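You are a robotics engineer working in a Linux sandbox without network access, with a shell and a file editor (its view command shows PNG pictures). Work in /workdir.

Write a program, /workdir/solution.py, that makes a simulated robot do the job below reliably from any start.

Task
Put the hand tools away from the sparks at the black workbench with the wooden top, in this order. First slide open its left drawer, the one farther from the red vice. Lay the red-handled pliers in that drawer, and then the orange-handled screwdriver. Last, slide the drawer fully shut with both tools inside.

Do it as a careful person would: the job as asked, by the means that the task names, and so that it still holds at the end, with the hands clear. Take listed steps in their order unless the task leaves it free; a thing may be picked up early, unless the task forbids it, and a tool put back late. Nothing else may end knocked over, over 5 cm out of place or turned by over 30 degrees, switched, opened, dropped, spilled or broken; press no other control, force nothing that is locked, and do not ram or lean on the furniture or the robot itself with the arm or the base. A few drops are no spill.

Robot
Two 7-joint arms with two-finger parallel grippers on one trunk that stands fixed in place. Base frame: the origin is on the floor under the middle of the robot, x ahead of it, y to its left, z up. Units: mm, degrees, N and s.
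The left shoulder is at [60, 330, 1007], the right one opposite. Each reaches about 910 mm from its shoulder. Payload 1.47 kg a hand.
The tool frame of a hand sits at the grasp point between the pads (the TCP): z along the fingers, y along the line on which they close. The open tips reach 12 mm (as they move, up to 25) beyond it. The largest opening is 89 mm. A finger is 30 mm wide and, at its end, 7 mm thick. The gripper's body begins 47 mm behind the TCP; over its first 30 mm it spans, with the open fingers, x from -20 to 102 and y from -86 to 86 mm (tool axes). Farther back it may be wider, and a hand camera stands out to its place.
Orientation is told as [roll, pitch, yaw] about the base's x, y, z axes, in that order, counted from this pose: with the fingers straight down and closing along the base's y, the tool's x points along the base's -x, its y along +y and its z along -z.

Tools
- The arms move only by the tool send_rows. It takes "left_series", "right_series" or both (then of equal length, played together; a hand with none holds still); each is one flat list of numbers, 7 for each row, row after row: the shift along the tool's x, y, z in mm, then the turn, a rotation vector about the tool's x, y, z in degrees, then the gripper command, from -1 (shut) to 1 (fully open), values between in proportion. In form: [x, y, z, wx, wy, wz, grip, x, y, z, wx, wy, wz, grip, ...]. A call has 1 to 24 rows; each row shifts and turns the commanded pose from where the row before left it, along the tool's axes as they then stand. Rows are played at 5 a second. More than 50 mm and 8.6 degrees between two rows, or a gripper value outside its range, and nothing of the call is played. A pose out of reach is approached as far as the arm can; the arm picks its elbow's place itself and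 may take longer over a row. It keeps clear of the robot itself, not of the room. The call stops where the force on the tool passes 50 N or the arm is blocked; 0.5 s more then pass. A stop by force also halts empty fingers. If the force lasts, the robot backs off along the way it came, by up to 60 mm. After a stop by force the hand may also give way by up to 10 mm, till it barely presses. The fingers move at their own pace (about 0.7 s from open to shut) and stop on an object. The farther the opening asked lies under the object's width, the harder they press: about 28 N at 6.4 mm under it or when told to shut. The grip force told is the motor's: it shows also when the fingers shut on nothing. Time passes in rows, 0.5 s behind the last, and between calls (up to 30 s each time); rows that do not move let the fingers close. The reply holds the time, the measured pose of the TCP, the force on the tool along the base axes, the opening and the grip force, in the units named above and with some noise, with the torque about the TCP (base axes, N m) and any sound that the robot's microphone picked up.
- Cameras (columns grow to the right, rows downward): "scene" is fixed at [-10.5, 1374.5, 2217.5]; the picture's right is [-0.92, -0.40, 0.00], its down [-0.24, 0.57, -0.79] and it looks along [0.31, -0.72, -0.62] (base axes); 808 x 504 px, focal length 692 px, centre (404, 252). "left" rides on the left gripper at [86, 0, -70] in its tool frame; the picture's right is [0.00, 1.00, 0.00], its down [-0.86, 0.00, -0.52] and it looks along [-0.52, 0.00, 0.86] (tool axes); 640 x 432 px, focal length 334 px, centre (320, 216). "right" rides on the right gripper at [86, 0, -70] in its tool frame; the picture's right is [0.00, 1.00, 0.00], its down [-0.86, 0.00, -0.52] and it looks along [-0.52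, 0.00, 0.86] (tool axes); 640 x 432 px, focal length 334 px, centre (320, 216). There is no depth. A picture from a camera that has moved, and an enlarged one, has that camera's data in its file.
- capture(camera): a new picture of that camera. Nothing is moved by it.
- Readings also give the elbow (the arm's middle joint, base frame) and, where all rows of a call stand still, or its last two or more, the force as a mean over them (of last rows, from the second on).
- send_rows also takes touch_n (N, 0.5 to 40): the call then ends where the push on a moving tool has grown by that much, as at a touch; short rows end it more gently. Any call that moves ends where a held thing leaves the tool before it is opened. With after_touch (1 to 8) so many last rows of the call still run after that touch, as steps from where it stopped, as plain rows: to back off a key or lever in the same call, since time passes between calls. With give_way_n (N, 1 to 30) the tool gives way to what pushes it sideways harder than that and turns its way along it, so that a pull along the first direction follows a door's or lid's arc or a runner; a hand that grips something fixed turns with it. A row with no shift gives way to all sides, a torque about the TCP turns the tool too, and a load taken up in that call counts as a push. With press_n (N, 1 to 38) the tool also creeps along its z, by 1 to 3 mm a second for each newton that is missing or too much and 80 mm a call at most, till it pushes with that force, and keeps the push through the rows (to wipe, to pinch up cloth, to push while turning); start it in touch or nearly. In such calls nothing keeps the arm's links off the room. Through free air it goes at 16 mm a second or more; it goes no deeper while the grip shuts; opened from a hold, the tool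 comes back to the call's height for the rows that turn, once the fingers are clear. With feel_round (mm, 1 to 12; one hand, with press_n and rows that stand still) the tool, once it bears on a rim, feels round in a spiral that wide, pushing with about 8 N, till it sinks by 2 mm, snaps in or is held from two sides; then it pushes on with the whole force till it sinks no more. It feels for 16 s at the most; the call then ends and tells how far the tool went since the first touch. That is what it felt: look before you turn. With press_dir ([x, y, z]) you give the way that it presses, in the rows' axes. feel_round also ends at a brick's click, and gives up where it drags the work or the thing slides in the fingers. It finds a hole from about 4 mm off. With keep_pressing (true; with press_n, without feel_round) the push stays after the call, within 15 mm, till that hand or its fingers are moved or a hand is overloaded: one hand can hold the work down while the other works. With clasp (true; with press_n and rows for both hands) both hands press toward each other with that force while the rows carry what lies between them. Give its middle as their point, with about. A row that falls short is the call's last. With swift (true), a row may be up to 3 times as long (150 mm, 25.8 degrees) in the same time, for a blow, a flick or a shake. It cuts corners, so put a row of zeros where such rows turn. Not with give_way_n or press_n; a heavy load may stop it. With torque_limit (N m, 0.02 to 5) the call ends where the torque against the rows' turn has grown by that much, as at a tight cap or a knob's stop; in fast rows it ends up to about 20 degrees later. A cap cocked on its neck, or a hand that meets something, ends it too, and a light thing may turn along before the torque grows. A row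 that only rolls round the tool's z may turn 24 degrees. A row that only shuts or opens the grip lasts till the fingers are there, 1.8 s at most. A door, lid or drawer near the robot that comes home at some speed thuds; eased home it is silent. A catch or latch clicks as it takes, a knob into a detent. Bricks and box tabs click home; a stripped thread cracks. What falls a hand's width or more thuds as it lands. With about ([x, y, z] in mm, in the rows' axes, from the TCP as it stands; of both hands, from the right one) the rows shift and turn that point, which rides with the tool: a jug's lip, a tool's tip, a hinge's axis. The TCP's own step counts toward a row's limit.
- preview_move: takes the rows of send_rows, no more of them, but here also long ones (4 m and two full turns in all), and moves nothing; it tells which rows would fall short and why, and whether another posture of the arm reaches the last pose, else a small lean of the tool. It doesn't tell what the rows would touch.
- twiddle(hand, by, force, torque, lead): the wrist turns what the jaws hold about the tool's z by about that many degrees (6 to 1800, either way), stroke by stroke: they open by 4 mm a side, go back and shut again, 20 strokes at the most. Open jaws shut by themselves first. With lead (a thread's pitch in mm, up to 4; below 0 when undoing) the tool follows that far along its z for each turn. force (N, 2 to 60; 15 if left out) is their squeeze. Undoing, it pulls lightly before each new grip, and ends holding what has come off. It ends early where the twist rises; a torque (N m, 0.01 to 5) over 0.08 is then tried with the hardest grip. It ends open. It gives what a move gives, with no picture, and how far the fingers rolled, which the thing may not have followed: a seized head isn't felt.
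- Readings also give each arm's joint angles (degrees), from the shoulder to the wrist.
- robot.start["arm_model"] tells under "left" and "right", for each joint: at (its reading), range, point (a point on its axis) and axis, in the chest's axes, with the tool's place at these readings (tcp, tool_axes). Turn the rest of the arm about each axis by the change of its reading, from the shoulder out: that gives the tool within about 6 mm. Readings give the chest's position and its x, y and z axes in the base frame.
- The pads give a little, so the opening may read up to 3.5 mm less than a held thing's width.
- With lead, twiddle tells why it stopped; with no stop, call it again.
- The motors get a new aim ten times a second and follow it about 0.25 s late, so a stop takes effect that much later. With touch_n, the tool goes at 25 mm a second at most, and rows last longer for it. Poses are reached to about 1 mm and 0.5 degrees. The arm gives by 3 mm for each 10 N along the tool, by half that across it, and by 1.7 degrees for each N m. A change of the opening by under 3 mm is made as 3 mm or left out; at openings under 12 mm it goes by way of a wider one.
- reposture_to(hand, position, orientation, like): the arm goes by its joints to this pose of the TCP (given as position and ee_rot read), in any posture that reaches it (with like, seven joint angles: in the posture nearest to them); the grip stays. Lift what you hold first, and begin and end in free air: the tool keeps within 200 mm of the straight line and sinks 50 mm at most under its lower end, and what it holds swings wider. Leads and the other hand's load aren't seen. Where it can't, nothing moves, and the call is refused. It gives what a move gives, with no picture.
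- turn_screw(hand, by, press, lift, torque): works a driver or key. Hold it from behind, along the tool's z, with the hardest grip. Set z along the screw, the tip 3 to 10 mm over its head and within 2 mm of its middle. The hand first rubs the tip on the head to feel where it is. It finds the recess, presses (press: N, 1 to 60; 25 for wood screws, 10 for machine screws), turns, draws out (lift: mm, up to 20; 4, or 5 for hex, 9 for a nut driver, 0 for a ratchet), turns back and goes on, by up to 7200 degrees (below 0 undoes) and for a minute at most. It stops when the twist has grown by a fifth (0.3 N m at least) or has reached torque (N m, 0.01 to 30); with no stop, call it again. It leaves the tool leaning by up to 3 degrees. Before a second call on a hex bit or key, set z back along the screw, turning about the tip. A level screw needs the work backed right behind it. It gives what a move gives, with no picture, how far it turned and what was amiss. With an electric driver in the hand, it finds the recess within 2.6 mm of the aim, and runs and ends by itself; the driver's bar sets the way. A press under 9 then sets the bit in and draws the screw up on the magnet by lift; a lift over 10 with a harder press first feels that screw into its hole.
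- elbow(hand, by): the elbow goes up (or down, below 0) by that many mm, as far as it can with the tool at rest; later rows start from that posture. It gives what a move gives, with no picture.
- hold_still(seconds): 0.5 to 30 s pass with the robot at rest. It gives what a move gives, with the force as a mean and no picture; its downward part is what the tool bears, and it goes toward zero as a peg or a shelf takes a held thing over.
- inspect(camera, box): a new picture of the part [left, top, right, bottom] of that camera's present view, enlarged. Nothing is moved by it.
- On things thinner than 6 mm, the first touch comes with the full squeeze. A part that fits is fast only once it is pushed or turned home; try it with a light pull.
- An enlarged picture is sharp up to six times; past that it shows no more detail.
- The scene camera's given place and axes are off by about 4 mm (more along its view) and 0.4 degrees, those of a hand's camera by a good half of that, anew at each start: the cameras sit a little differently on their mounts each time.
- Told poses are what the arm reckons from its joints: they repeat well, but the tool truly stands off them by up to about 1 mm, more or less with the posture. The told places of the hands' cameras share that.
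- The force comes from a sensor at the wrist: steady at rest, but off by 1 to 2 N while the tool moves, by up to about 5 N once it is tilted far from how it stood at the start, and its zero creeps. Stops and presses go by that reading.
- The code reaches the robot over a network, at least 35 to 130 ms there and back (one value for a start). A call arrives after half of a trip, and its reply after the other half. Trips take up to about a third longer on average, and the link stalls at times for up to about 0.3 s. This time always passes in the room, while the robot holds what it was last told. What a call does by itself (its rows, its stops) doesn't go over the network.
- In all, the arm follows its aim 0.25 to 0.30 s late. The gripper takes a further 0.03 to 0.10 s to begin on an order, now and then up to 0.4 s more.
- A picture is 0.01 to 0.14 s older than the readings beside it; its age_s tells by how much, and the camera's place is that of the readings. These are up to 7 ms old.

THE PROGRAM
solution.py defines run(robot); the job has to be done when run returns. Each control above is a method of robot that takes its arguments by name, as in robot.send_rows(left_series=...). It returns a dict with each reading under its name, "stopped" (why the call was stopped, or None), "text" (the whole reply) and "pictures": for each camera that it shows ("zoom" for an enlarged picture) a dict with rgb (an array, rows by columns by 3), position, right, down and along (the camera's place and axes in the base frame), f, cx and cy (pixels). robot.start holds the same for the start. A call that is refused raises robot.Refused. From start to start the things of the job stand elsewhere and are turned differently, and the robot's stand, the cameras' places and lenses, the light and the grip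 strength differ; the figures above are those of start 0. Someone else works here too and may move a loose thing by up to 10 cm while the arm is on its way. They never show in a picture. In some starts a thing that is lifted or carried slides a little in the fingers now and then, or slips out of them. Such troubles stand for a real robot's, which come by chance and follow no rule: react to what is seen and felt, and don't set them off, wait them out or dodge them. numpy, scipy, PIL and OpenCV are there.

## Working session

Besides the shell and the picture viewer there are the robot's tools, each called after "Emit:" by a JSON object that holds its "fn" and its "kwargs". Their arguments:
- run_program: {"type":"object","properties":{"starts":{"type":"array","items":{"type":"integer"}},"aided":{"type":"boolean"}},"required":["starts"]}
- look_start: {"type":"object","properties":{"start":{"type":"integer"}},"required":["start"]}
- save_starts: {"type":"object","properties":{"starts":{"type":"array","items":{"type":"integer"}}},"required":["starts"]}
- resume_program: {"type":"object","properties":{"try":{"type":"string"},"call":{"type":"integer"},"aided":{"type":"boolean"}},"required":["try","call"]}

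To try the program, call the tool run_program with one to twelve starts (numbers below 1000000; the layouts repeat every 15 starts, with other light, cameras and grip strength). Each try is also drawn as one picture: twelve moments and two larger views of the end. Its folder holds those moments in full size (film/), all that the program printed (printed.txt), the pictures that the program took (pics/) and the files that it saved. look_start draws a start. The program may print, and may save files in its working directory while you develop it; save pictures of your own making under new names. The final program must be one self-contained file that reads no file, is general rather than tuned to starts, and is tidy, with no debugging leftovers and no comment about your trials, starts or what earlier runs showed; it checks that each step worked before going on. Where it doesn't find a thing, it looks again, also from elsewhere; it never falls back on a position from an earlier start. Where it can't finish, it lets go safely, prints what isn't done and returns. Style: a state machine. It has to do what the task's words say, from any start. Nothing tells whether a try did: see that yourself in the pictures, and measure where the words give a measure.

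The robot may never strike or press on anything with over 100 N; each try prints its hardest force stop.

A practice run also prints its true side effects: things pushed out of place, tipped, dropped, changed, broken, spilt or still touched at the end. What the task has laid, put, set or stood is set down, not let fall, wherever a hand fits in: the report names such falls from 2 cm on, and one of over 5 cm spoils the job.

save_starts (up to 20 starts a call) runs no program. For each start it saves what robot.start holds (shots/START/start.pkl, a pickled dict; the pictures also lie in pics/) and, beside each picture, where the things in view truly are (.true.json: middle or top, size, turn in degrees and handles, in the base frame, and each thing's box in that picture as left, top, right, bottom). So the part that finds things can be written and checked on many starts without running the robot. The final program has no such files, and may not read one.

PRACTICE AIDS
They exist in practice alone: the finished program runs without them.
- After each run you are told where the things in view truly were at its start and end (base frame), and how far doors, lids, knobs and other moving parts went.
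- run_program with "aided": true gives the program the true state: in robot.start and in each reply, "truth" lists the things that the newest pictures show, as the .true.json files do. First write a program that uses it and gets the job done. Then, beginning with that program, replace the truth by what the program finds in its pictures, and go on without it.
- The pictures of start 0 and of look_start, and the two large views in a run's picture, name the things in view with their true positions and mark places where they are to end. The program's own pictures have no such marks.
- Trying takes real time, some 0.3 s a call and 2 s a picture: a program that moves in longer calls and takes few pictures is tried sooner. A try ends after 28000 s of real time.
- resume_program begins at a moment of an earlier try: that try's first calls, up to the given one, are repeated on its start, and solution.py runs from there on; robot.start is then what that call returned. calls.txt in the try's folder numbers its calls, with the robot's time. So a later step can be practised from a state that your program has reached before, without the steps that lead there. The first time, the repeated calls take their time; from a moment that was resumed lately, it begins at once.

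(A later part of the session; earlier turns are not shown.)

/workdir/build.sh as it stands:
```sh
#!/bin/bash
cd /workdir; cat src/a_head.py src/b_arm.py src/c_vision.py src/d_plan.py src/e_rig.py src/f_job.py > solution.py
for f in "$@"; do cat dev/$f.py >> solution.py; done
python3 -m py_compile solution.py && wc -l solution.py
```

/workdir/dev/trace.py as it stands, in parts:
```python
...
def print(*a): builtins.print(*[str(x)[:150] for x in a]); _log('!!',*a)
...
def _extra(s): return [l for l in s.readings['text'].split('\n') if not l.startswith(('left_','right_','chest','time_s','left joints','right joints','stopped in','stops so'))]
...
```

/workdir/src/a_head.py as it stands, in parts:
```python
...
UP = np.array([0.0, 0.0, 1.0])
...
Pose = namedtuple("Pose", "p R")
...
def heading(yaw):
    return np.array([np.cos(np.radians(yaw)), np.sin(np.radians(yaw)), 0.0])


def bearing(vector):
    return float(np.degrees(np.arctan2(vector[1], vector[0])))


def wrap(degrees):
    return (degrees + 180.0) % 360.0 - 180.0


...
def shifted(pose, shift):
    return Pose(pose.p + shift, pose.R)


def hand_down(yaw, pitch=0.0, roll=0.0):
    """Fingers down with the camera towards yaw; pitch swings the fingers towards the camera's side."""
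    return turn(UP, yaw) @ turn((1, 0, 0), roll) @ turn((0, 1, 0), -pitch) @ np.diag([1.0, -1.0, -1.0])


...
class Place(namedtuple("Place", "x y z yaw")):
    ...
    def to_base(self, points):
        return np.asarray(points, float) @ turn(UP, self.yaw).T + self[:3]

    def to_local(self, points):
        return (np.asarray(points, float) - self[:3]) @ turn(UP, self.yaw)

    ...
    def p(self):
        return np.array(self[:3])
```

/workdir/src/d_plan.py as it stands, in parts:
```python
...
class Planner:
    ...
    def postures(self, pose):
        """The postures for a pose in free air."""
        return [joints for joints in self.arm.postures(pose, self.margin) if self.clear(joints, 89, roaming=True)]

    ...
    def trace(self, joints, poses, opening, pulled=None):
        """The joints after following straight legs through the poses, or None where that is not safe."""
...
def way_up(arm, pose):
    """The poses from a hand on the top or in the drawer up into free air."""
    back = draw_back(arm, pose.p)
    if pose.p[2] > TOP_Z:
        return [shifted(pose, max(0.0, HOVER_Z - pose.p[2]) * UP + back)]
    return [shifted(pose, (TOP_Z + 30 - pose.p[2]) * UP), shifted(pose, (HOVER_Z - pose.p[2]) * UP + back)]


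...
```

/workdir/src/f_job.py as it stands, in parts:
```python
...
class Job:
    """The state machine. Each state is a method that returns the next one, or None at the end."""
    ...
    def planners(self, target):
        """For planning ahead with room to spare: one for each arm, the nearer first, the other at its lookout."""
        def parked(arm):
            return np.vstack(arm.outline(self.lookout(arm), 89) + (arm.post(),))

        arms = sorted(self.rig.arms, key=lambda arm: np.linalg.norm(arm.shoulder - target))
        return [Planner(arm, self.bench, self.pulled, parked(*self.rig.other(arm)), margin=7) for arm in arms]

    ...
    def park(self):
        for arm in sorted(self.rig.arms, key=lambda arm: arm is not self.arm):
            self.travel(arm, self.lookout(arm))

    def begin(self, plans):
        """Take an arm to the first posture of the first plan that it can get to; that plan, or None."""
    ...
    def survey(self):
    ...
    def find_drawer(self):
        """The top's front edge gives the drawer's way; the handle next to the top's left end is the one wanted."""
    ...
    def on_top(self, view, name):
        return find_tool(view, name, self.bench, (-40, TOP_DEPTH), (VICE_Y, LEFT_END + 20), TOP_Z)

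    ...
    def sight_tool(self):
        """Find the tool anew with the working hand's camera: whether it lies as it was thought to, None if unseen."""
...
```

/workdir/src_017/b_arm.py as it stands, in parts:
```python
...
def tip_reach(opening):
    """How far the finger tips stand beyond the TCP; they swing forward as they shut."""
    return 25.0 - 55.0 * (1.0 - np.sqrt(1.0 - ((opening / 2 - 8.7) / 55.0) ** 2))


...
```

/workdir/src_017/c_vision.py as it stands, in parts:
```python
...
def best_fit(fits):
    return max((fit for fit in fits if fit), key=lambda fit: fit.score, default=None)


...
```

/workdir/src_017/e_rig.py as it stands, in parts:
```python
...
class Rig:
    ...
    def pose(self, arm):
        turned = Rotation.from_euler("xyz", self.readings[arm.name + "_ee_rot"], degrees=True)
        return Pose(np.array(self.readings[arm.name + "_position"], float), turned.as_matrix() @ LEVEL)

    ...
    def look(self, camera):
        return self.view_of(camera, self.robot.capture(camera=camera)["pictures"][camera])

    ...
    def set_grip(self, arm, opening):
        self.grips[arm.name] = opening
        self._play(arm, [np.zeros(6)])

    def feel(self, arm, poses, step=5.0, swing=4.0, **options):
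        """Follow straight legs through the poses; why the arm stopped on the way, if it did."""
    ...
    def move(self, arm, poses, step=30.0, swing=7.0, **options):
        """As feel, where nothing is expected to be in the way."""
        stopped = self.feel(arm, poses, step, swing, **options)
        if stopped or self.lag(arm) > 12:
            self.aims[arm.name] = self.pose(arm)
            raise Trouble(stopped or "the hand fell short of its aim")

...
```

Emit:
{"fn": "run_program", "kwargs": {"starts": [7,3,11,14,5,12], "aided": true}}

```text
start 7: the program ran to its end; ended at 475 s after 241 calls; force stops 0; side effects: none; picture: runs/019_start7/film.png
truly, at the start (base frame, mm): left workbench drawer middle [645.0, 129.0, 778.0], slid to 0.0 (shut 0.0, open 415.0); pliers middle [873.0, -133.0, 908.0], turned -135.0 degrees; cross screwdriver middle [628.0, 21.0, 915.0], turned 166.0 degrees
truly, at the end (base frame, mm): left workbench drawer middle [645.0, 129.0, 778.0], slid to -0.0 (shut 0.0, open 415.0); pliers middle [619.0, 8.0, 755.0], turned -92.0 degrees; cross screwdriver middle [620.0, 157.0, 760.0], turned -30.0 degrees
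truly, parts that move: left workbench drawer slides from 0 (shut) to 415 (open) mm: 0 at the start, 0 to 289.3 on the way, -0 at the end
carry_tool: the pliers slipped from the fingers
carry_tool: the pliers slipped from the fingers
lay_tool: injected
carry_tool: the pliers slipped from the fingers
lay_tool: injected
recover: the screwdriver slipped from the fingers
Both tools are in the left drawer, and it is shut.

start 3: the program ran to its end; ended at 333 s after 167 calls; force stops 1, the hardest at 53 N; side effects: none; picture: runs/019_start3/film.png
truly, at the start (base frame, mm): left workbench drawer middle [689.0, -436.0, 778.0], slid to 0.0 (shut 0.0, open 415.0); pliers middle [671.0, -671.0, 908.0], turned -123.0 degrees; cross screwdriver middle [713.0, -196.0, 915.0], turned -113.0 degrees
truly, at the end (base frame, mm): left workbench drawer middle [689.0, -436.0, 778.0], slid to -0.0 (shut 0.0, open 415.0); pliers middle [584.0, -501.0, 755.0], turned -134.0 degrees; cross screwdriver middle [805.0, -345.0, 762.0], turned -122.0 degrees
truly, parts that move: left workbench drawer slides from 0 (shut) to 415 (open) mm: 0 at the start, 0 to 279.3 on the way, -0 at the end
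lay_tool: injected
rake_tool: the screwdriver cannot be reached
lay_tool: injected
Both tools are in the left drawer, and it is shut.

start 11: the program ran to its end; ended at 559 s after 326 calls; force stops 0; side effects: tape measure was pushed out of place; picture: runs/019_start11/film.png
truly, at the start (base frame, mm): left workbench drawer middle [645.0, 129.0, 778.0], slid to 0.0 (shut 0.0, open 415.0); pliers middle [812.0, -403.0, 908.0], turned 117.0 degrees; cross screwdriver middle [753.0, -121.0, 915.0], turned 64.0 degrees
truly, at the end (base frame, mm): left workbench drawer middle [359.0, 129.0, 778.0], slid to 286.2 (shut 0.0, open 415.0); pliers middle [712.0, -322.0, 908.0], turned 155.0 degrees; left workbench drawer inside top [460.0, 129.0, 747.0], turned -90.0 degrees; cross screwdriver middle [753.0, -121.0, 915.0], turned 64.0 degrees
truly, parts that move: left workbench drawer slides from 0 (shut) to 415 (open) mm: 0 at the start, 0 to 286.2 on the way, 286.2 at the end; right workbench drawer slides from 0 (shut) to 415 (open) mm: 0 at the start, 0 to 0 on the way, 0 at the end; vice jaw slides from 0 (shut) to 80 (open) mm: 0 at the start, 0 to 0 on the way, 0 at the end
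take_tool: stopped in row 13 (right hand): the force on the tool changed by as much as was asked; the commanded pose now lies on the row's line, as fa
take_tool: stopped in row 13 (right hand): the force on the tool changed by as much as was asked; the commanded pose now lies on the row's line, as fa
take_tool: stopped in row 14 (right hand): the force on the tool changed by as much as was asked; the commanded pose now lies on the row's line, as fa
take_tool: stopped in row 13 (right hand): the force on the tool changed by as much as was asked; the commanded pose now lies on the row's line, as fa
take_tool: stopped in row 14 (right hand): the force on the tool changed by as much as was asked; the commanded pose now lies on the row's line, as fa
take_tool: stopped in row 14 (right hand): the force on the tool changed by as much as was asked; the commanded pose now lies on the row's line, as fa
take_tool: stopped in row 13 (right hand): the force on the tool changed by as much as was asked; the commanded pose now lies on the row's line, as fa
take_tool: stopped in row 15 (right hand): the force on the tool changed by as much as was asked; the commanded pose now lies on the row's line, as fa
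take_tool: stopped in row 15 (right hand): the force on the tool changed by as much as was asked; the commanded pose now lies on the row's line, as fa
take_tool: stopped in row 14 (right hand): the force on the tool changed by as much as was asked; the commanded pose now lies on the row's line, as fa
take_tool: stopped in row 15 (right hand): the force on the tool changed by as much as was asked; the commanded pose now lies on the row's line, as fa
take_tool: stopped in row 16 (right hand): the force on the tool changed by as much as was asked; the commanded pose now lies on the row's line, as fa
take_tool: stopped in row 16 (right hand): the force on the tool changed by as much as was asked; the commanded pose now lies on the row's line, as fa
carry_tool: the pliers slipped from the fingers
lay_tool: injected
Not done: laying the pliers in the drawer, laying the screwdriver in the drawer, shutting the drawer.

start 14: the program ran to its end; ended at 482 s after 251 calls; force stops 0; side effects: none; picture: runs/019_start14/film.png
truly, at the start (base frame, mm): left workbench drawer middle [845.0, 129.0, 778.0], slid to 0.0 (shut 0.0, open 415.0); pliers middle [775.0, -419.0, 908.0], turned 48.0 degrees; cross screwdriver middle [749.0, -218.0, 915.0], turned -119.0 degrees
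truly, at the end (base frame, mm): left workbench drawer middle [845.0, 129.0, 778.0], slid to 0.0 (shut 0.0, open 415.0); pliers middle [840.0, 2.0, 755.0], turned 91.0 degrees; cross screwdriver middle [833.0, 255.0, 762.0], turned -110.0 degrees
truly, parts that move: left workbench drawer slides from 0 (shut) to 415 (open) mm: 0 at the start, 0 to 298 on the way, 0 at the end; right workbench drawer slides from 0 (shut) to 415 (open) mm: 0 at the start, 0 to 0 on the way, 0 at the end; vice jaw slides from 0 (shut) to 80 (open) mm: 0 at the start, 0 to 0 on the way, 0 at the end; vice screw bar turns from 0 (shut) to 200 (open) degrees: 0 at the start, 0 to 0 on the way, 0 at the end
lay_tool: injected
carry_tool: the pliers slipped from the fingers
lay_tool: injected
carry_tool: the screwdriver slipped from the fingers
Both tools are in the left drawer, and it is shut.

start 5: the program ran to its end; ended at 451 s after 231 calls; force stops 0; side effects: none; picture: runs/019_start5/film.png
truly, at the start (base frame, mm): left workbench drawer middle [845.0, 129.0, 778.0], slid to 0.0 (shut 0.0, open 415.0); pliers middle [702.0, -102.0, 908.0], turned 123.0 degrees; cross screwdriver middle [813.0, 319.0, 915.0], turned -129.0 degrees
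truly, at the end (base frame, mm): left workbench drawer middle [845.0, 129.0, 778.0], slid to -0.0 (shut 0.0, open 415.0); pliers middle [840.0, 8.0, 755.0], turned 89.0 degrees; cross screwdriver middle [830.0, 258.0, 759.0], turned -73.0 degrees
truly, parts that move: left workbench drawer slides from 0 (shut) to 415 (open) mm: 0 at the start, 0 to 298.7 on the way, -0 at the end
rake_tool: the pliers cannot be reached
carry_tool: the pliers slipped from the fingers
lay_tool: injected
recover: the pliers slipped from the fingers
rake_tool: stopped in row 10 (left hand): the force on the tool changed by as much as was asked; the commanded pose now lies on the row's line, as far
carry_tool: the screwdriver slipped from the fingers
carry_tool: the screwdriver slipped from the fingers
lay_tool: injected
Both tools are in the left drawer, and it is shut.

start 12: the program ran to its end; ended at 350 s after 184 calls; force stops 0; side effects: none; picture: runs/019_start12/film.png
truly, at the start (base frame, mm): left workbench drawer middle [845.0, 179.0, 778.0], slid to 0.0 (shut 0.0, open 415.0); pliers middle [708.0, 56.0, 908.0], turned -68.0 degrees; cross screwdriver middle [769.0, 325.0, 915.0], turned 88.0 degrees
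truly, at the end (base frame, mm): left workbench drawer middle [845.0, 179.0, 778.0], slid to 0.0 (shut 0.0, open 415.0); pliers middle [834.0, 72.0, 755.0], turned -93.0 degrees; cross screwdriver middle [826.0, 304.0, 762.0], turned 91.0 degrees
truly, parts that move: left workbench drawer slides from 0 (shut) to 415 (open) mm: 0 at the start, 0 to 295.4 on the way, 0 at the end
lay_tool: injected
carry_tool: the pliers slipped from the fingers
carry_tool: the screwdriver slipped from the fingers
lay_tool: injected
recover: the screwdriver slipped from the fingers
Both tools are in the left drawer, and it is shut.
```

```bash
cd /workdir && grep -n -B14 -A8 'passed\|over 50\|50 N' runs/019_start3/trace.txt | cut -c1-300 | head -80; grep -n 'stopped' runs/019_start3/trace.txt | cut -c1-250; echo; sed -n '/== look_for_tool/,$p' runs/019_start11/trace.txt | cut -c1-240 | head -90
```

```text
180-   rows r n=15 5 p=[ 725.8 -163.9  970.6] err=[ 0.4  0.1 -0.6] F=[ 0.8 -0.5  0.3] w=59.9 g=0.0 q=[  9  38   2  66  13  67 -61]  
181-   view 34 right
182-   find_tool screwdriver z900 1.11 [ 734.  -150.7  915.5 -114. ] g=2.0
183-   rows r n=1 5 p=[ 728.3 -163.9  971. ] err=[ 0.3  0.2 -0.2] F=[ 0.8 -0.4  0.3] w=59.9 g=0.0 q=[  9  38   2  66  13  68 -60]  
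184-   rows r n=15 3 p=[ 732.5 -152.5  927.4] err=[-0.5  0.3 -0.8] F=[ 0.8 -0.4  0.4] w=59.9 g=0.1 q=[ 10  41   2  68  13  62 -60]  
185-   rows r n=1  p=[ 733.4 -152.7  928.4] err=[0.4 0.1 0.2] F=[-0.1  0.   2.2] w=33.7 g=27.8 q=[ 10  41   2  68  13  62 -60]  
186-== carry_tool t=257.1 pulled=279.1 arm=right
187-   rows r n=11  p=[ 742.7 -229.7 1011.4] err=[-0.9  0.5 -1.1] F=[ 0.6 -0.4 -0.7] w=33.7 g=27.6 q=[  3  41   2  54  13  78 -64]  
188-   rows r n=16  p=[ 600.5  -99.5 1012.1] err=[-0.  -0.1 -0.4] F=[ 0.6 -0.4 -0.7] w=33.7 g=28.1 q=[ 19  10   2 101   8  54 -28]  
189-   rows r n=24 5 p=[600.8 -99.1 891.8] err=[ 0.3  0.3 -1.9] F=[ 0.7 -0.5 -0.5] w=33.7 g=28.4 q=[ 19  18   3 112   9  36 -30]  
190-   rows r n=16 5 p=[600.2 -99.6 811.7] err=[-0.3 -0.2 -2.8] F=[ 0.4 -0.4 -0.9] w=33.7 g=27.8 q=[ 20  26   2 115  13  25 -34]  
191-!! lay_tool: injected
192-== recover t=273.1 pulled=279.1 arm=right
193-== put_back t=273.1 pulled=279.1 arm=right
194:   rows r n=16  p=[ 632.4 -110.5  852. ] err=[0. 0. 0.] F=[ 0.1  1.7 -1. ] w=33.7 g=28.0 q=[ 15  28   5 103  10  39 -46] stopped in row 11 (right hand): the force on the tool passed its limit 
195-   rows r n=1  p=[ 629.1 -107.4  846.5] err=[-3.3  3.1 -5.5] F=[-5.6  4.4 -4.2] w=50.0 g=0.1 q=[ 15  28   5 103  11  39 -46]  
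196-   rows r n=2  p=[ 633.2 -116.9  864.8] err=[ 2.8 -3.4 -1.8] F=[ 0.7 -0.7  0.1] w=51.7 g=0.1 q=[ 14  26   5 103  11  41 -47]  
197-   rows r n=7  p=[ 634.1 -118.7 1023.1] err=[ 3.8 -5.2 -1.9] F=[ 0.7 -0.6  0.3] w=51.7 g=0.3 q=[ 13  18   5  88   9  64 -43]  
198-== check_open t=280.4 pulled=279.1 arm=right
199-   post r p=[ 464.9 -206.3 1089.1] q=[   3   -4    6  101   13   92 -126] dq=6.5 
200-   rows r n=1  p=[ 465.  -205.8 1089.5] err=[0.4 0.3 0.2] F=[ 0.2 -0.7  0.3] w=88.4 g=0.1 q=[   4   -4    6  100   13   92 -126]  
201-   view 35 right
202-   find_handle [-262.1   -3.   799.5]
24:   rows r n=15 3 p=[ 570.9 -313.8  800.3] err=[0. 0. 0.] F=[-1.5  0.2 -0.3] w=36.0 g=0.1 q=[  29   35   -2  131 -105   77   76] stopped in row 12 (right hand): the force on the tool changed by as mu 
95:   rows r n=5 2.5 p=[ 635.9 -628.8  923.4] err=[0. 0. 0.] F=[ 0.1 -0.6 -2. ] w=52.4 g=28.3 q=[-26  38  -2  71   1  71 122] stopped in row 5 (right hand): the force on the tool changed by as muc 
136:   rows r n=10 2.5 p=[ 394.3 -305.8  771.7] err=[0. 0. 0.] F=[-0.2 -0.2 -2. ] w=52.0 g=28.6 q=[-15   0  20 157   0  24 139] stopped in row 10 (right hand): the force on the tool changed by as mu 
194:   rows r n=16  p=[ 632.4 -110.5  852. ] err=[0. 0. 0.] F=[ 0.1  1.7 -1. ] w=33.7 g=28.0 q=[ 15  28   5 103  10  39 -46] stopped in row 11 (right hand): the force on the tool passed its limit 
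214:   rows r n=24 20 p=[ 561.1 -303.6  798.7] err=[0. 0. 0.] F=[-1.7 -0.5 -0.7] w=10.8 g=27.6 q=[ 47  36 -19 131 -99  68  78] stopped in row 19 (right hand): the force on the tool changed by as mu ['heard: click']

== look_for_tool t=69.5 pulled=286.3 arm=right
   post r p=[ 443.8 -351.4 1457.7] q=[ -3 -35   0  95   0  60   0] dq=0.4 
   view 9 scene
   find_tool pliers z900 1.14 [ 804.5 -410.1  907.   117. ] g=-4.0
   view 10 right
   find_tool pliers z900 1.13 [ 805.  -404.3  907.   118. ] g=-4.0
   view 11 left
   find_tool pliers z900 1.14 [ 809.4 -406.9  907.   119. ] g=-4.0
== reach_for_tool t=74.7 pulled=286.3 arm=right
== rake_tool t=74.7 pulled=286.3 arm=right
   post r p=[ 792.5 -390.3 1024.4] q=[-4 36 -1 66  0 54  2] dq=0.7 
   rows r n=1  p=[ 792.5 -390.4 1024.9] err=[-0.2  0.  -0. ] F=[-0.1 -0.5 -0.2] w=88.5 g=0.1 q=[-4 36 -1 66  0 54  2]  
   view 12 right
   find_tool pliers z900 1.12 [ 803.3 -403.9  907.   118. ] g=-4.0
   rows r n=1  p=[ 792.5 -390.4 1024.7] err=[-0.2  0.  -0.2] F=[-0.2 -0.5 -0.1] w=0.0 g=20.9 q=[-4 36 -1 66  0 54  2]  
   rows r n=5  p=[ 847.9 -395.6  953.4] err=[ 0.1 -0.6  0.1] F=[-0.1 -0.5 -0.5] w=0.0 g=21.2 q=[-4 55 -1 46  0 56  2]  
   rows r n=24 10 p=[ 784.6 -427.7  943.6] err=[ 0.5 -0.3  0.3] F=[-0.2 -0.4 -0.1] w=0.0 g=21.1 q=[-8 37  0 78  1 41 -2]  
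   rows r n=2 10 p=[ 787.7 -425.9  950.7] err=[ 0.7  0.  -0.6] F=[-0.4 -0.5 -0.4] w=0.0 g=20.9 q=[-8 37  0 76  1 43 -2]  
   rows r n=2  p=[ 781.4 -425.1  964.8] err=[ 0.5  0.2 -0.2] F=[-0.1 -0.5 -0.4] w=0.0 g=20.3 q=[-8 35  0 77  1 44 -2]  
   rows r n=4  p=[ 726.3 -417.6 1024.2] err=[-0.1  0.5 -0.8] F=[ 0.1 -0.3 -0.1] w=0.0 g=21.1 q=[-7 21  0 89  1 46 -2]  
== look_for_tool t=98.3 pulled=286.3 arm=right
   post r p=[ 443.4 -352.3 1458.2] q=[ -4 -35   0  95   0  60   0] dq=0.2 
   view 13 scene
   find_tool pliers z900 0.97 [ 749.3 -452.3  907.   142. ] g=-4.0
   view 14 right
   find_tool pliers z900 1.10 [ 753.1 -449.   907.   143. ] g=-4.0
   view 15 left
   find_tool pliers z900 1.12 [ 757.6 -450.2  907.   144. ] g=-4.0
== reach_for_tool t=101.1 pulled=286.3 arm=right
   post r p=[ 702.  -441.  1025.2] q=[-8 31 -2 67 -3 75 28] dq=1.2 
   rows r n=1  p=[ 702.7 -440.2 1024.8] err=[-0.1  0.4 -0.1] F=[ 0.  -0.3  0.1] w=76.0 g=0.1 q=[-8 31 -2 67 -3 75 28]  
== check_tool t=111.1 pulled=286.3 arm=right
   view 16 right
   find_tool pliers z900 1.12 [ 749.3 -445.6  907.   144. ] g=-4.0
== take_tool t=111.1 pulled=286.3 arm=right Grasp(facing=180, skew=0, pitch=8, roll=0)
   rows r n=18 5 p=[ 729.3 -442.9  984.3] err=[0. 0. 0.] F=[ 0.2 -0.6  1. ] w=76.0 g=0.2 q=[-7 38 -2 63 -3 72 28] stopped in row 13 (right hand): the force on the tool changed by as mu 
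!! take_tool: stopped in row 13 (right hand): the force on the tool changed by as much as was asked; the commanded pose now lies on the row's line, as far along as the tool got
== recover t=115.6 pulled=286.3 arm=right
   rows r n=1  p=[ 728.5 -443.2  984.3] err=[-0.8 -0.3  0. ] F=[ 1.  -0.2  1.9] w=76.0 g=0.4 q=[-8 38 -2 63 -3 72 28]  
   rows r n=2  p=[ 726.3 -441.7  997.9] err=[-1.3  0.  -1.3] F=[-0.1 -0.4 -0.2] w=76.0 g=0.0 q=[-7 37 -2 62 -3 74 28]  
   rows r n=3  p=[ 671.8 -432.5 1024.4] err=[-1.5  0.1 -0.6] F=[-0.1 -0.3  0.1] w=76.0 g=0.1 q=[-7 23 -2 79 -3 70 28]  
== check_open t=118.7 pulled=286.3 arm=right
   post r p=[ 225.   127.5 1072.4] q=[ 83  -4   2 111 -37  74  96] dq=2.4 
   rows r n=1  p=[ 225.2  127.5 1072.6] err=[-0.1 -0.7  0.3] F=[-0.4 -0.2 -0.3] w=88.9 g=0.1 q=[ 83  -4   2 111 -37  74  96]  
   view 17 right
   find_handle [-270.3    0.   799.5]
== look_for_tool t=124.1 pulled=286.3 arm=right
   post r p=[ 443.1 -352.3 1457.6] q=[ -3 -35   0  95   0  60   0] dq=0.2 
   view 18 scene
   find_tool pliers z900 0.97 [ 749.2 -452.2  907.   142. ] g=-4.0
   view 19 right
   find_tool pliers z900 1.12 [ 751.9 -447.4  907.   143. ] g=-4.0
   view 20 left
   find_tool pliers z900 1.14 [ 755.9 -446.5  907.   142. ] g=-4.0
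== reach_for_tool t=128.5 pulled=286.3 arm=right
   post r p=[ 696.2 -433.7 1023.9] q=[ -7  23   1  82 -10  62  35] dq=1.1 
   rows r n=1  p=[ 697.3 -434.3 1024.8] err=[ 0.1 -0.1 -0.2] F=[ 0.  -0.7 -0.1] w=76.0 g=0.1 q=[ -7  23   1  82 -10  62  35]  
== check_tool t=137.3 pulled=286.3 arm=right
   view 21 right
   find_tool pliers z900 1.12 [ 751.4 -445.9  907.   144. ] g=-4.0
== take_tool t=137.3 pulled=286.3 arm=right Grasp(facing=180, skew=0, pitch=16, roll=0)
   rows r n=18 5 p=[ 728.4 -439.3  982.3] err=[0. 0. 0.] F=[-0.2  0.   1.2] w=76.0 g=0.2 q=[ -7  30   0  77 -10  59  34] stopped in row 13 (right hand): the force on the tool changed by as mu 
!! take_tool: stopped in row 13 (right hand): the force on the tool changed by as much as was asked; the commanded pose now lies on the row's line, as far along as the tool got
== recover t=141.9 pulled=286.3 arm=right
   rows r n=1  p=[ 727.9 -439.4  982.2] err=[-0.5 -0.1 -0.1] F=[ 0.4 -0.5  1.8] w=76.0 g=0.5 q=[ -7  30   0  78 -10  58  34]  
   rows r n=2  p=[ 723.1 -436.8  995.8] err=[-2.  -0.1 -0.9] F=[ 0.1 -0.6 -0.1] w=76.0 g=0.1 q=[ -7  29   1  77 -10  60  34]  
   rows r n=3  p=[ 669.9 -429.3 1024.6] err=[-0.9 -1.3 -0.4] F=[-0.1 -0.6  0.1] w=76.0 g=0.1 q=[ -7  17   1  90 -10  59  34]  
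== check_open t=145.0 pulled=286.3 arm=right
   post r p=[ 224.9  127.8 1072.4] q=[ 82  -4   4 111 -37  74  96] dq=4.0 
   rows r n=1  p=[ 224.9  128.3 1072.3] err=[-0.4  0.1  0. ] F=[-0.4 -0.4 -0.3] w=88.9 g=0.0 q=[ 82  -4   4 110 -36  74  96]  
   view 22 right
   find_handle [-270.6    0.7  799.5]
== look_for_tool t=151.2 pulled=286.3 arm=right
   post r p=[ 443.7 -352.4 1458. ] q=[ -3 -35   0  95   0  60   0] dq=0.3 
   view 23 scene
   find_tool pliers z900 0.95 [ 750.4 -453.5  907.   143. ] g=-4.0
   view 24 right
   find_tool pliers z900 1.11 [ 753.  -449.4  907.   144. ] g=-4.0
   view 25 left
   find_tool pliers z900 1.13 [ 756.5 -447.4  907.   142. ] g=-4.0
== reach_for_tool t=155.0 pulled=286.3 arm=right
   post r p=[ 702.7 -437.3 1025. ] q=[-7 32 -1 65 -5 77 43] dq=0.6 
   rows r n=1  p=[ 702.6 -437.2 1024.5] err=[ 0.4  0.1 -0.4] F=[-0.2 -0.5  0.1] w=82.7 g=0.0 q=[-7 32 -1 65 -5 77 43]  
== check_tool t=163.2 pulled=286.3 arm=right
   view 26 right
   find_tool pliers z900 1.11 [ 750.6 -447.2  907.   142. ] g=-4.0
== take_tool t=163.2 pulled=286.3 arm=right Grasp(facing=180, skew=-12, pitch=8, roll=0)
   rows r n=18 5 p=[ 732.8 -442.9  979. ] err=[0. 0. 0.] F=[0.4 0.  1.2] w=82.7 g=0.6 q=[-7 41 -1 59 -5 75 43] stopped in row 14 (right hand): the force on the tool changed by as mu 
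!! take_tool: stopped in row 14 (right hand): the force on the tool changed by as much as was asked; the commanded pose now lies on the row's line, as far along as the tool got
== recover t=167.9 pulled=286.3 arm=right
```

View /workdir/runs/019_start11/film.png

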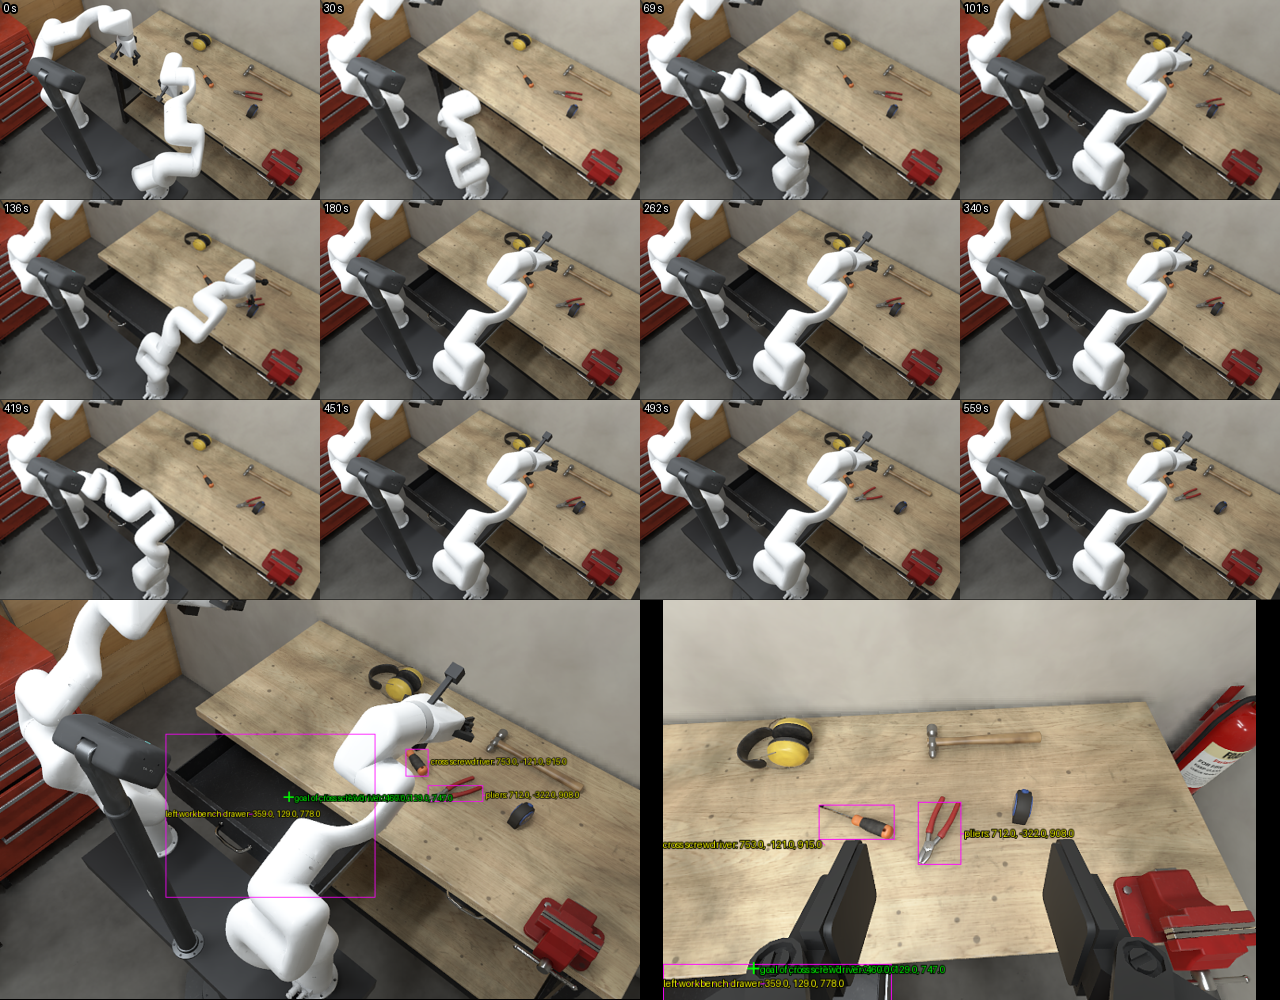

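```bash
cd /workdir && python3 dev/review.py 019; grep -n -A16 '== rake_tool' runs/019_start5/trace.txt | cut -c1-220 | tail -40; grep -n -A22 '== rake_tool' runs/019_start7/trace.txt | cut -c1-200 | head -60; cat dev/u.py; ls dev
```

```text
start3 bench 0.99 near 1.1 in 1.07 moved w 52.4 52.0 33.7 F8 rake back
start5 bench 1.00 near 1.06 in 1.1 moved w 49.3 49.3 32.3 34.3 29.3 29.3 F7 rake back
start7 bench 1.02 near 0.89 in 1.13 moved w 49.0 50.3 51.7 51.3 51.3 32.6 F9 rake back
start11 bench 1.02 near 1.09 in 0 moved w 50.3 49.9 F18 rake back
start12 bench 0.98 near 0.94 in 1.09 moved w 50.0 52.1 33.6 33.6 F7 rake back
start14 bench 0.97 near 0.98 in 1.15 moved w 49.9 51.5 51.5 33.5 33.5 33.5 F9 rake back
50:== rake_tool t=66.5 pulled=298.5 arm=right
51-!! rake_tool: the pliers cannot be reached
52-== recover t=66.5 pulled=298.5 arm=right
53-== check_open t=66.5 pulled=298.5 arm=right
54-   post r p=[ 422.4  128.7 1073.6] q=[ 62   7   0 100 -36  60  77] dq=1.2 
55-   rows r n=1  p=[ 422.8  129.8 1073.3] err=[ 0.4 -0.3  0.1] F=[-0.3  0.1 -0.5] w=88.4 g=0.1 q=[ 62   7   0 100 -36  60  77]  
56-   view 12 right
57-   find_handle [-288.5   -3.   799.5]
58-== look_for_tool t=76.9 pulled=298.5 arm=right
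59-   post r p=[ 445.1 -349.4 1456.9] q=[ -3 -35   0  95   0  60   0] dq=0.3 
60-   view 13 scene
61-   find_tool pliers z900 1.15 [ 691.4 -102.3  907.   120. ] g=-4.0
62-   view 14 right
63-   find_tool pliers z900 1.04 [ 692.6 -106.   907.   122. ] g=-4.0
64-   view 15 left
65-   find_tool pliers z900 1.05 [ 696.5 -109.1  907.   123. ] g=-4.0
66-== reach_for_tool t=82.0 pulled=298.5 arm=right
--
145:== rake_tool t=182.2 pulled=298.5 arm=left
146-   post l p=[ 827.2  320.5 1024.8] q=[ 2 33 -2 79 -2 28  4] dq=1.5 
147-   rows l n=1  p=[ 827.2  321.  1024.7] err=[ 0.2  0.  -0.3] F=[ 0.4 -0.7 -0.2] w=88.9 g=0.1 q=[ 3 33 -2 79 -2 28  5]  
148-   view 29 left
149-   find_tool screwdriver z900 1.17 [ 846.7  357.9  915.5 -130. ] g=2.0
150-   rows l n=1  p=[ 827.2  321.  1024.8] err=[ 0.2  0.  -0.2] F=[ 0.3 -0.7 -0.1] w=0.0 g=21.5 q=[ 3 33 -2 79 -2 28  5]  
151-   rows l n=4  p=[882.2 320.8 971.3] err=[-0.   0.5  1. ] F=[ 0.6 -1.   0.3] w=0.0 g=21.9 q=[ 2 50 -2 61 -1 30  4]  
152-   rows l n=24 10 p=[884.8 317.6 946.9] err=[0. 0. 0.] F=[ 0.3 -0.9  0.2] w=0.0 g=21.5 q=[ 2 51 -2 63 -1 24  5] stopped in row 10 (left hand): the force on the tool changed by as muc 
153-!! rake_tool: stopped in row 10 (left hand): the force on the tool changed by as much as was asked; the commanded pose now lies on the row's line, as far along as the tool got
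154-== recover t=194.7 pulled=298.5 arm=left
155-   rows l n=1  p=[884.5 317.3 946.3] err=[-0.3 -0.3 -0.6] F=[ 0.4 -1.3  0.1] w=51.7 g=0.0 q=[ 2 51 -2 63 -1 24  5]  
156-   rows l n=2  p=[874.5 317.4 957.3] err=[-0.4  0.1 -0.8] F=[ 0.2 -0.6  0. ] w=51.7 g=0.1 q=[ 2 48 -2 67 -2 24  5]  
157-   rows l n=4  p=[ 820.3  317.9 1024.7] err=[ 0.4 -0.3 -0.3] F=[-0.2 -0.7  0.1] w=51.7 g=0.1 q=[ 3 31 -2 83 -2 24  5]  
158-== check_open t=198.8 pulled=298.5 arm=left
159-   post l p=[ 421.5  129.6 1074.2] q=[ -6 -44  36 143  12  42  21] dq=1.1 
160-   rows l n=1  p=[ 421.5  129.7 1074. ] err=[ 0.7 -0.4  0.7] F=[ 0.4 -0.6  0. ] w=88.9 g=0.1 q=[ -6 -44  36 143  12  42  21]  
161-   view 30 left
53:== rake_tool t=73.3 pulled=289.6 arm=right
54-   post r p=[ 852.4 -181.2 1025.3] q=[ 9 40  2 74  4 18 -6] dq=0.8 
55-   rows r n=1  p=[ 852.1 -179.9 1025.5] err=[-0.4  0.3  0.5] F=[-0.1  0.1  0.1] w=88.7 g=0.1 q=[ 9 40  2 74  4 18 -6]  
56-   view 12 right
57-   find_tool pliers z900 1.11 [ 874.1 -136.6  907.  -136. ] g=-4.0
58-   rows r n=1  p=[ 852.1 -180.1 1025.5] err=[-0.4  0.1  0.5] F=[0.  0.1 0.3] w=0.0 g=22.6 q=[ 9 40  2 74  4 18 -6]  
59-   rows r n=5  p=[ 906.2 -170.   952.4] err=[-0.4  0.  -0. ] F=[ 0.2  0.  -0.5] w=0.0 g=22.7 q=[10 60  2 51  3 21 -6]  
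60-   rows r n=24 10 p=[ 845.9 -111.5  935.2] err=[-0.3  0.2  0.8] F=[ 0.  -0.1 -0.3] w=0.0 g=22.4 q=[19 48 -5 76  2  9  2]  
61-   rows r n=4 10 p=[ 850.3 -116.6  950.5] err=[-0.5 -0.5  0.1] F=[ 0.   0.  -0.1] w=0.0 g=22.4 q=[18 47 -4 74  2 11  1]  
62-   rows r n=2  p=[ 840.2 -119.7  960.2] err=[ 0.2 -0.9 -0.2] F=[ 0.1 -0.2 -0.2] w=0.0 g=22.6 q=[18 44 -4 78  2 10  1]  
63-   rows r n=4  p=[ 786.5 -134.4 1024.7] err=[-0.4 -1.3 -0.3] F=[-0.3 -0.2  0.1] w=0.0 g=22.7 q=[20 28 -5 93  1 11  2]  
64-== look_for_tool t=98.3 pulled=289.6 arm=right
65-   post r p=[ 442.9 -355.1 1458.2] q=[ -3 -35   0  95   0  60   0] dq=0.6 
66-   view 13 scene
67-   find_tool pliers z900 1.14 [ 836.7  -74.3  907.  -169. ] g=-4.0
68-   view 14 right
69-   find_tool pliers z900 1.13 [ 838.6  -78.9  907.  -169. ] g=-4.0
70-   view 15 left
71-   find_tool pliers z900 1.14 [ 835.9  -81.2  907.  -167. ] g=-4.0
72-== reach_for_tool t=101.3 pulled=289.6 arm=right
73-   post r p=[ 767.2  -94.7 1024.9] q=[20 32 -1 75 -6 41 12] dq=0.4 
74-   rows r n=1  p=[ 767.2  -94.7 1024.6] err=[-0.1  0.3 -0.4] F=[ 0.  -0.1 -0.1] w=76.2 g=0.1 q=[20 32 -1 75 -6 41 12]  
75-== check_tool t=110.2 pulled=289.6 arm=right
--
267:== rake_tool t=344.5 pulled=289.6 arm=right
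268-   post l p=[ 625.2    0.3 1024.4] q=[30 23  0 82 -1 59  4] dq=0.4 
269-   rows l n=1  p=[ 624.7    0.5 1025.3] err=[-0.3  0.1  0.3] F=[-0.5  0.1 -0.4] w=88.7 g=0.2 q=[30 23  0 82 -1 59  4]  
270-   view 50 left
271-   find_tool screwdriver z900 1.10 [676.1   7.7 915.5 167. ] g=2.0
272-   rows l n=1  p=[ 624.7    0.4 1025.3] err=[-0.3 -0.   0.3] F=[-0.5  0.1 -0.3] w=0.0 g=22.3 q=[30 23  0 82 -1 59  4]  
273-   rows l n=4  p=[672.3 -27.5 969.4] err=[-0.2 -0.2 -0.1] F=[-0.3  0.3 -0.6] w=0.0 g=22.7 q=[30 37  1 70 -1 57  4]  
274-   rows l n=24 10 p=[690.4  50.2 930.7] err=[0.2 0.6 0.2] F=[-0.3  0.  -0.3] w=0.0 g=22.5 q=[23 34  1 82  1 49 -4]  
275-   rows l n=5 10 p=[689.1  42.4 949.9] err=[ 0.7  0.6 -0.6] F=[-0.5 -0.1 -0.1] w=0.0 g=22.7 q=[24 33  1 79  0 52 -3]  
276-   rows l n=2  p=[685.2  44.  964.3] err=[ 0.5  0.3 -0.6] F=[-0.6 -0.1 -0.4] w=0.0 g=22.9 q=[24 32  1 79  0 53 -3]  
277-   rows l n=4  p=[ 634.6   66.8 1024.1] err=[-0.1  0.2 -0.9] F=[-0.3  0.2 -0.4] w=0.0 g=22.3 q=[23 18  1 89  1 56 -3]  
278-== look_for_tool t=364.1 pulled=289.6 arm=left
279-   post l p=[ 439.4  269.3 1457.9] q=[  9 -35   0  95   0  60   0] dq=0.4 
280-   view 51 scene
281-   find_tool screwdriver z900 1.13 [ 657.9   63.8  915.5 -121. ] g=2.0
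282-   view 52 right
283-   find_tool screwdriver z900 0.98 [ 661.6   62.2  915.5 -122. ] g=2.0
284-   view 53 left
285-   find_tool screwdriver z900 1.00 [ 655.7   59.4  915.5 -124. ] g=2.0
286-== reach_for_tool t=367.6 pulled=289.6 arm=left
287-   post l p=[ 617.    79.  1023.7] q=[ 24  28   0  69   0  82 -97] dq=0.5 
288-   rows l n=1  p=[ 617.1   80.5 1025.1] err=[0.7 0.3 0.1] F=[-0.1 -0.1 -0.5] w=59.8 g=0.1 q=[ 24  28   0  69   0  82 -97]  
289-== check_tool t=376.0 pulled=289.6 arm=left
import pickle, json, numpy as np, cv2
from PIL import Image
def load(s): return pickle.load(open(f'/workdir/shots/{s}/start.pkl','rb'))
def truth(s):
    T={}
    for c in ['scene','left','right']:
        for t in json.load(open(f'/workdir/shots/{s}/pics/000_{c}.true.json'))['things']: T[t['name']]=t
    return T
def proj(p,P):
    d=np.asarray(P,float)-p['position']
    z=d@p['along']
    return np.stack([p['cx']+p['f']*(d@p['right'])/z,p['cy']+p['f']*(d@p['down'])/z],-1),z
def ray(p,u,v):
    return np.array(p['along'])+(u-p['cx'])/p['f']*np.array(p['right'])+(v-p['cy'])/p['f']*np.array(p['down'])
def hit(p,u,v,z):
    r=ray(p,u,v); return p['position']+r*(z-p['position'][2])/r[2]
def ortho(p,x0,x1,y0,y1,z,res):
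    xs=np.arange(x1,x0,-res); ys=np.arange(y1,y0,-res)
    X,Y=np.meshgrid(xs,ys,indexing='ij')
    uv,d=proj(p,np.stack([X,Y,np.full_like(X,z)],-1).astype(float))
    uv[d<=0]=-10
    return cv2.remap(p['rgb'],(uv[...,0]-.5).astype('f4'),(uv[...,1]-.5).astype('f4'),cv2.INTER_LINEAR)
def loadpic(path):
    j=json.load(open(path.replace('.png','.json')))
    p={k:(np.array(v) if isinstance(v,list) else v) for k,v in j.items()}
    p['rgb']=np.array(Image.open(path).convert('RGB')); return p
base0.py
berr.py
c1.py
h1.py
h2.py
hset.py
hset2.py
hset3.py
hset4.py
inject.py
k1.py
k2.py
kin.py
lay.py
lib.py
light.py
mont.py
moves.py
o1.py
o2.py
o3.py
p1.py
p2.py
p3.py
p4.py
review.py
sub.py
t1.py
trace.py
u.py
v1.py
v2.py
w1.py
w2.py
```

View /workdir/pics/m.png

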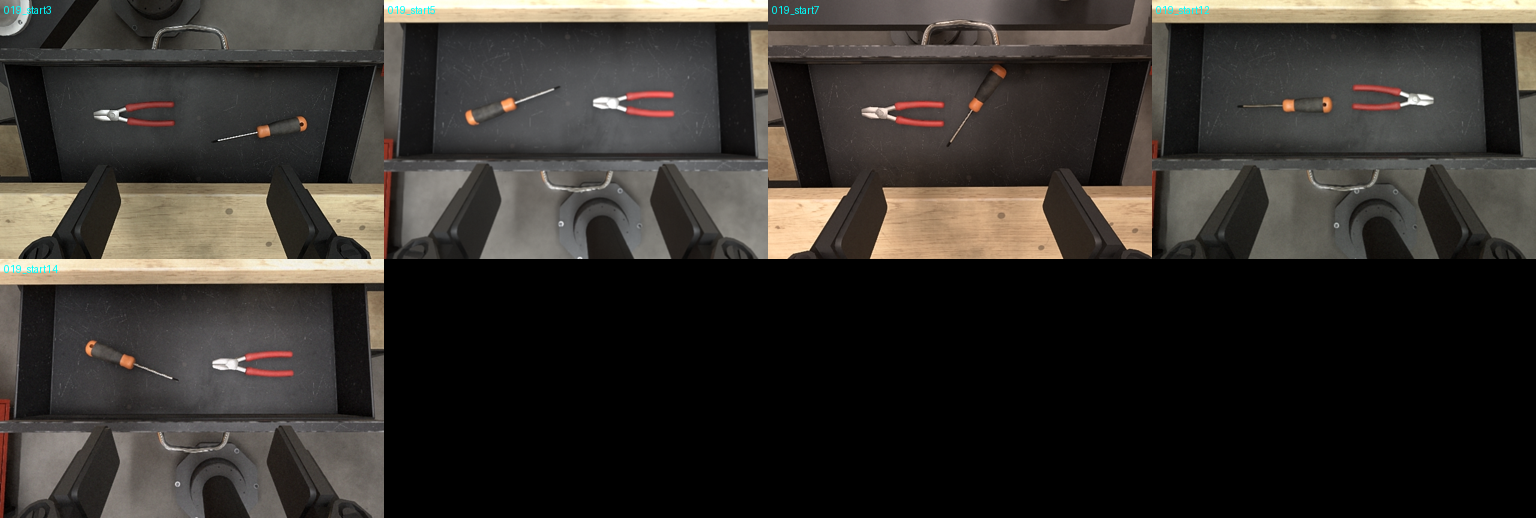

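```bash
cd /workdir && cat > dev/exp_drag.py <<'EOF'

# ---- development experiment: sliding tools under the shut fingers
def run(robot):
    j=Job(robot); j.survey(); j.find_drawer(); rig=j.rig
    def see(name):
        j.park(); return best_fit(j.on_top(rig.look(c),name) for c in ('left','right'))
    tests=[('pliers',(46,0,8),0,32,8),('pliers',(46,0,8),90,56,8),('pliers',(-40,21,7),180,48,8),('pliers',(46,0,8),-90,16,14),
           ('screwdriver',(0,0,15),0,32,8),('screwdriver',(0,0,15),90,48,8),('screwdriver',(0,0,15),-90,24,8),('screwdriver',(0,0,15),180,56,8)]
    for name,spot,dirn,pitch,force in tests:
        _,j.place,j.tool=see(name)
        def poses_for(planner):
            point=j.place.to_base(spot); R=hand_down(bearing(point-planner.arm.shoulder),pitch)
            on=Pose(point-R@[-15,0,tip_reach(0)],R); above=shifted(on,15*UP)
            return way_up(planner.arm,above)+[above,on,shifted(on,50*heading(j.place.yaw+dirn))]
        def plans():
            for planner in j.planners(j.place.p):
                poses=poses_for(planner)
                for first in planner.postures(poses[0]):
                    if planner.trace(first,poses,0.0) is not None: yield planner,first
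        plan=j.begin(plans())
        if not plan: builtins.print(name,spot,dirn,pitch,'no plan'); continue
        arm=j.arm; rig.set_grip(arm,89.0); j.sight_tool(); P0=j.place; _,above,on,end=poses_for(plan[0])
        rig.set_grip(arm,0.0); rig.move(arm,[above],step=20)
        s=rig.feel(arm,[shifted(on,-12*UP)],step=3,touch_n=3); dz=rig.pose(arm).p[2]-on.p[2]
        a=rig.aims[arm.name]
        s2=rig.feel(arm,[a,a,shifted(a,end.p-on.p)],step=4,press_n=force,press_dir=(-UP@a.R).tolist())
        F=np.array(rig.readings[arm.name+'_force']); err=rig.pose(arm).p-rig.aims[arm.name].p; txt=_extra(rig)
        rig.aims[arm.name]=rig.pose(arm); rig.feel(arm,[shifted(rig.pose(arm),20*UP)],step=8); err2=rig.pose(arm).p-rig.aims[arm.name].p
        rig.move(arm,way_up(arm,rig.aims[arm.name]),step=25); rig.set_grip(arm,89.0); j.sight_tool()
        builtins.print(name,spot,dirn,pitch,force,'dz',round(dz,1),'F',F,'err',err,err2,'moved',P0.to_local(j.place.p),round(wrap(j.place.yaw-P0.yaw)),j.tool.grip_at,s2,txt)
EOF
./build.sh trace exp_drag
```

```text
1371 solution.py
```

Emit:
{"fn": "run_program", "kwargs": {"starts": [10,6], "aided": true}}

```text
start 10: the program ran to its end; ended at 209 s after 136 calls; force stops 1, the hardest at 50 N; side effects: none; picture: runs/020_start10/film.png
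truly, at the start (base frame, mm): left workbench drawer middle [795.0, 129.0, 778.0], slid to 0.0 (shut 0.0, open 415.0); pliers middle [669.0, -309.0, 908.0], turned 125.0 degrees; cross screwdriver middle [765.0, 112.0, 915.0], turned -12.0 degrees
truly, at the end (base frame, mm): left workbench drawer middle [795.0, 129.0, 778.0], slid to 0.0 (shut 0.0, open 415.0); pliers middle [635.0, -236.0, 908.0], turned -164.0 degrees; cross screwdriver middle [757.0, 113.0, 915.0], turned -7.0 degrees
truly, parts that move: left workbench drawer slides from 0 (shut) to 415 (open) mm: 0 at the start, 0 to 0 on the way, 0 at the end; right workbench drawer slides from 0 (shut) to 415 (open) mm: 0 at the start, 0 to 0 on the way, 0 at the end
pliers (46, 0, 8) 0 32 8 dz -11.2 F [ 3.6 -3.6  7.4] err [ 2.2 -2.5 -1.5] [-2.5  2.6 -6.4] moved [47.8 -4.   0. ] 5 -4.0 None []
pliers (46, 0, 8) 90 56 8 dz -7.8 F [0.2 0.4 0.4] err [ -0.5   1.  -20.7] [0.7 0.1 0.5] moved [36.5  3.8  0. ] 62 -4.0 None []
pliers (-40, 21, 7) 180 48 8 dz -0.5 F [-5.9 -0.8  7.3] err [-1.   0.1 -1.5] [ 1.5  0.2 -6.8] moved [-34.3   3.9   0. ] 4 -2.0 None []
pliers (46, 0, 8) -90 16 14 dz -5.3 F [-0.7  0.6  0.9] err [0. 0. 0.] [ 0.5 -1.1  0.2] moved [-3.8  0.9  0. ] -1 -2.0 stopped in row 3 (right hand): the force on the tool passed its limit at 50 N (the readings are from after the stop); the commanded pose is now the measured one []
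screwdriver (0, 0, 15) 0 32 8 dz -1.3 F [-2.1 -0.5  6.5] err [-0.9 -1.2 -2.6] [ 0.   1.8 -5.3] moved [30.2  4.2  0. ] 1 2.0 None []
screwdriver (0, 0, 15) 90 48 8 dz -1.3 F [ 0.1 -0.4  0.1] err [ -0.3  -1.2 -16. ] [0.  1.1 1.3] moved [ 1.6 13.9  0. ] 12 2.0 None []
screwdriver (0, 0, 15) -90 24 8 dz 1.1 F [ 0.1 -0.1  0. ] err [ -0.5  -0.7 -19.2] [0.  0.2 0. ] moved [ -1.1 -15.7   0. ] -10 2.0 None []
screwdriver (0, 0, 15) 180 56 8 dz -1.1 F [ 2.5 -0.4  8.4] err [ 2.2 -1.4 -0.5] [-2.2  0.9 -8.3] moved [-43.   -2.2   0. ] 0 2.0 None []

start 6: the program crashed; ended at 116 s after 74 calls; force stops 0; side effects: none; picture: runs/020_start6/film.png
truly, at the start (base frame, mm): left workbench drawer middle [760.0, -506.0, 778.0], slid to 0.0 (shut 0.0, open 415.0); pliers middle [622.0, -653.0, 908.0], turned 164.0 degrees; cross screwdriver middle [726.0, -430.0, 915.0], turned -129.0 degrees
truly, at the end (base frame, mm): left workbench drawer middle [760.0, -506.0, 778.0], slid to 0.0 (shut 0.0, open 415.0); pliers middle [561.0, -629.0, 908.0], turned -171.0 degrees; cross screwdriver middle [726.0, -430.0, 915.0], turned -129.0 degrees; tape measure middle [538.0, -805.0, 933.0], turned -45.0 degrees
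truly, parts that move: left workbench drawer slides from 0 (shut) to 415 (open) mm: 0 at the start, 0 to 0 on the way, 0 at the end; right workbench drawer slides from 0 (shut) to 415 (open) mm: 0 at the start, 0 to 0 on the way, 0 at the end
pliers (46, 0, 8) 0 32 8 dz -8.6 F [ 5.9 -1.1  6.6] err [ 3.5 -0.7 -4.7] [-4.3  0.9 -8.5] moved [43.9 -0.8  0. ] 0 -4.0 None []
pliers (46, 0, 8) 90 56 8 dz -12.0 F [1.1 6.9 8.1] err [ 3.1  3.4 -1.9] [-3.1 -5.  -5.6] moved [ 9.  23.7  0. ] 27 -4.0 None []
pliers (-40, 21, 7) 180 48 8 dz -0.4 F [-1.  -2.7  4.5] err [-0.4 -5.  -6.5] [ 1.   4.5 -3.9] moved [-15.    0.5   0. ] 7 -4.0 None []
Traceback (most recent call last):
  File "solution.py", line 1370, in run
    rig.move(arm,way_up(arm,rig.aims[arm.name]),step=25); rig.set_grip(arm,89.0); j.sight_tool()
    ~~~~~~~~^^^^^^^^^^^^^^^^^^^^^^^^^^^^^^^^^^^^^^^^^^^^
  File "solution.py", line 848, in move
    raise Trouble(stopped or "the hand fell short of its aim")
<run_path>.Trouble: the hand fell short of its aim
```

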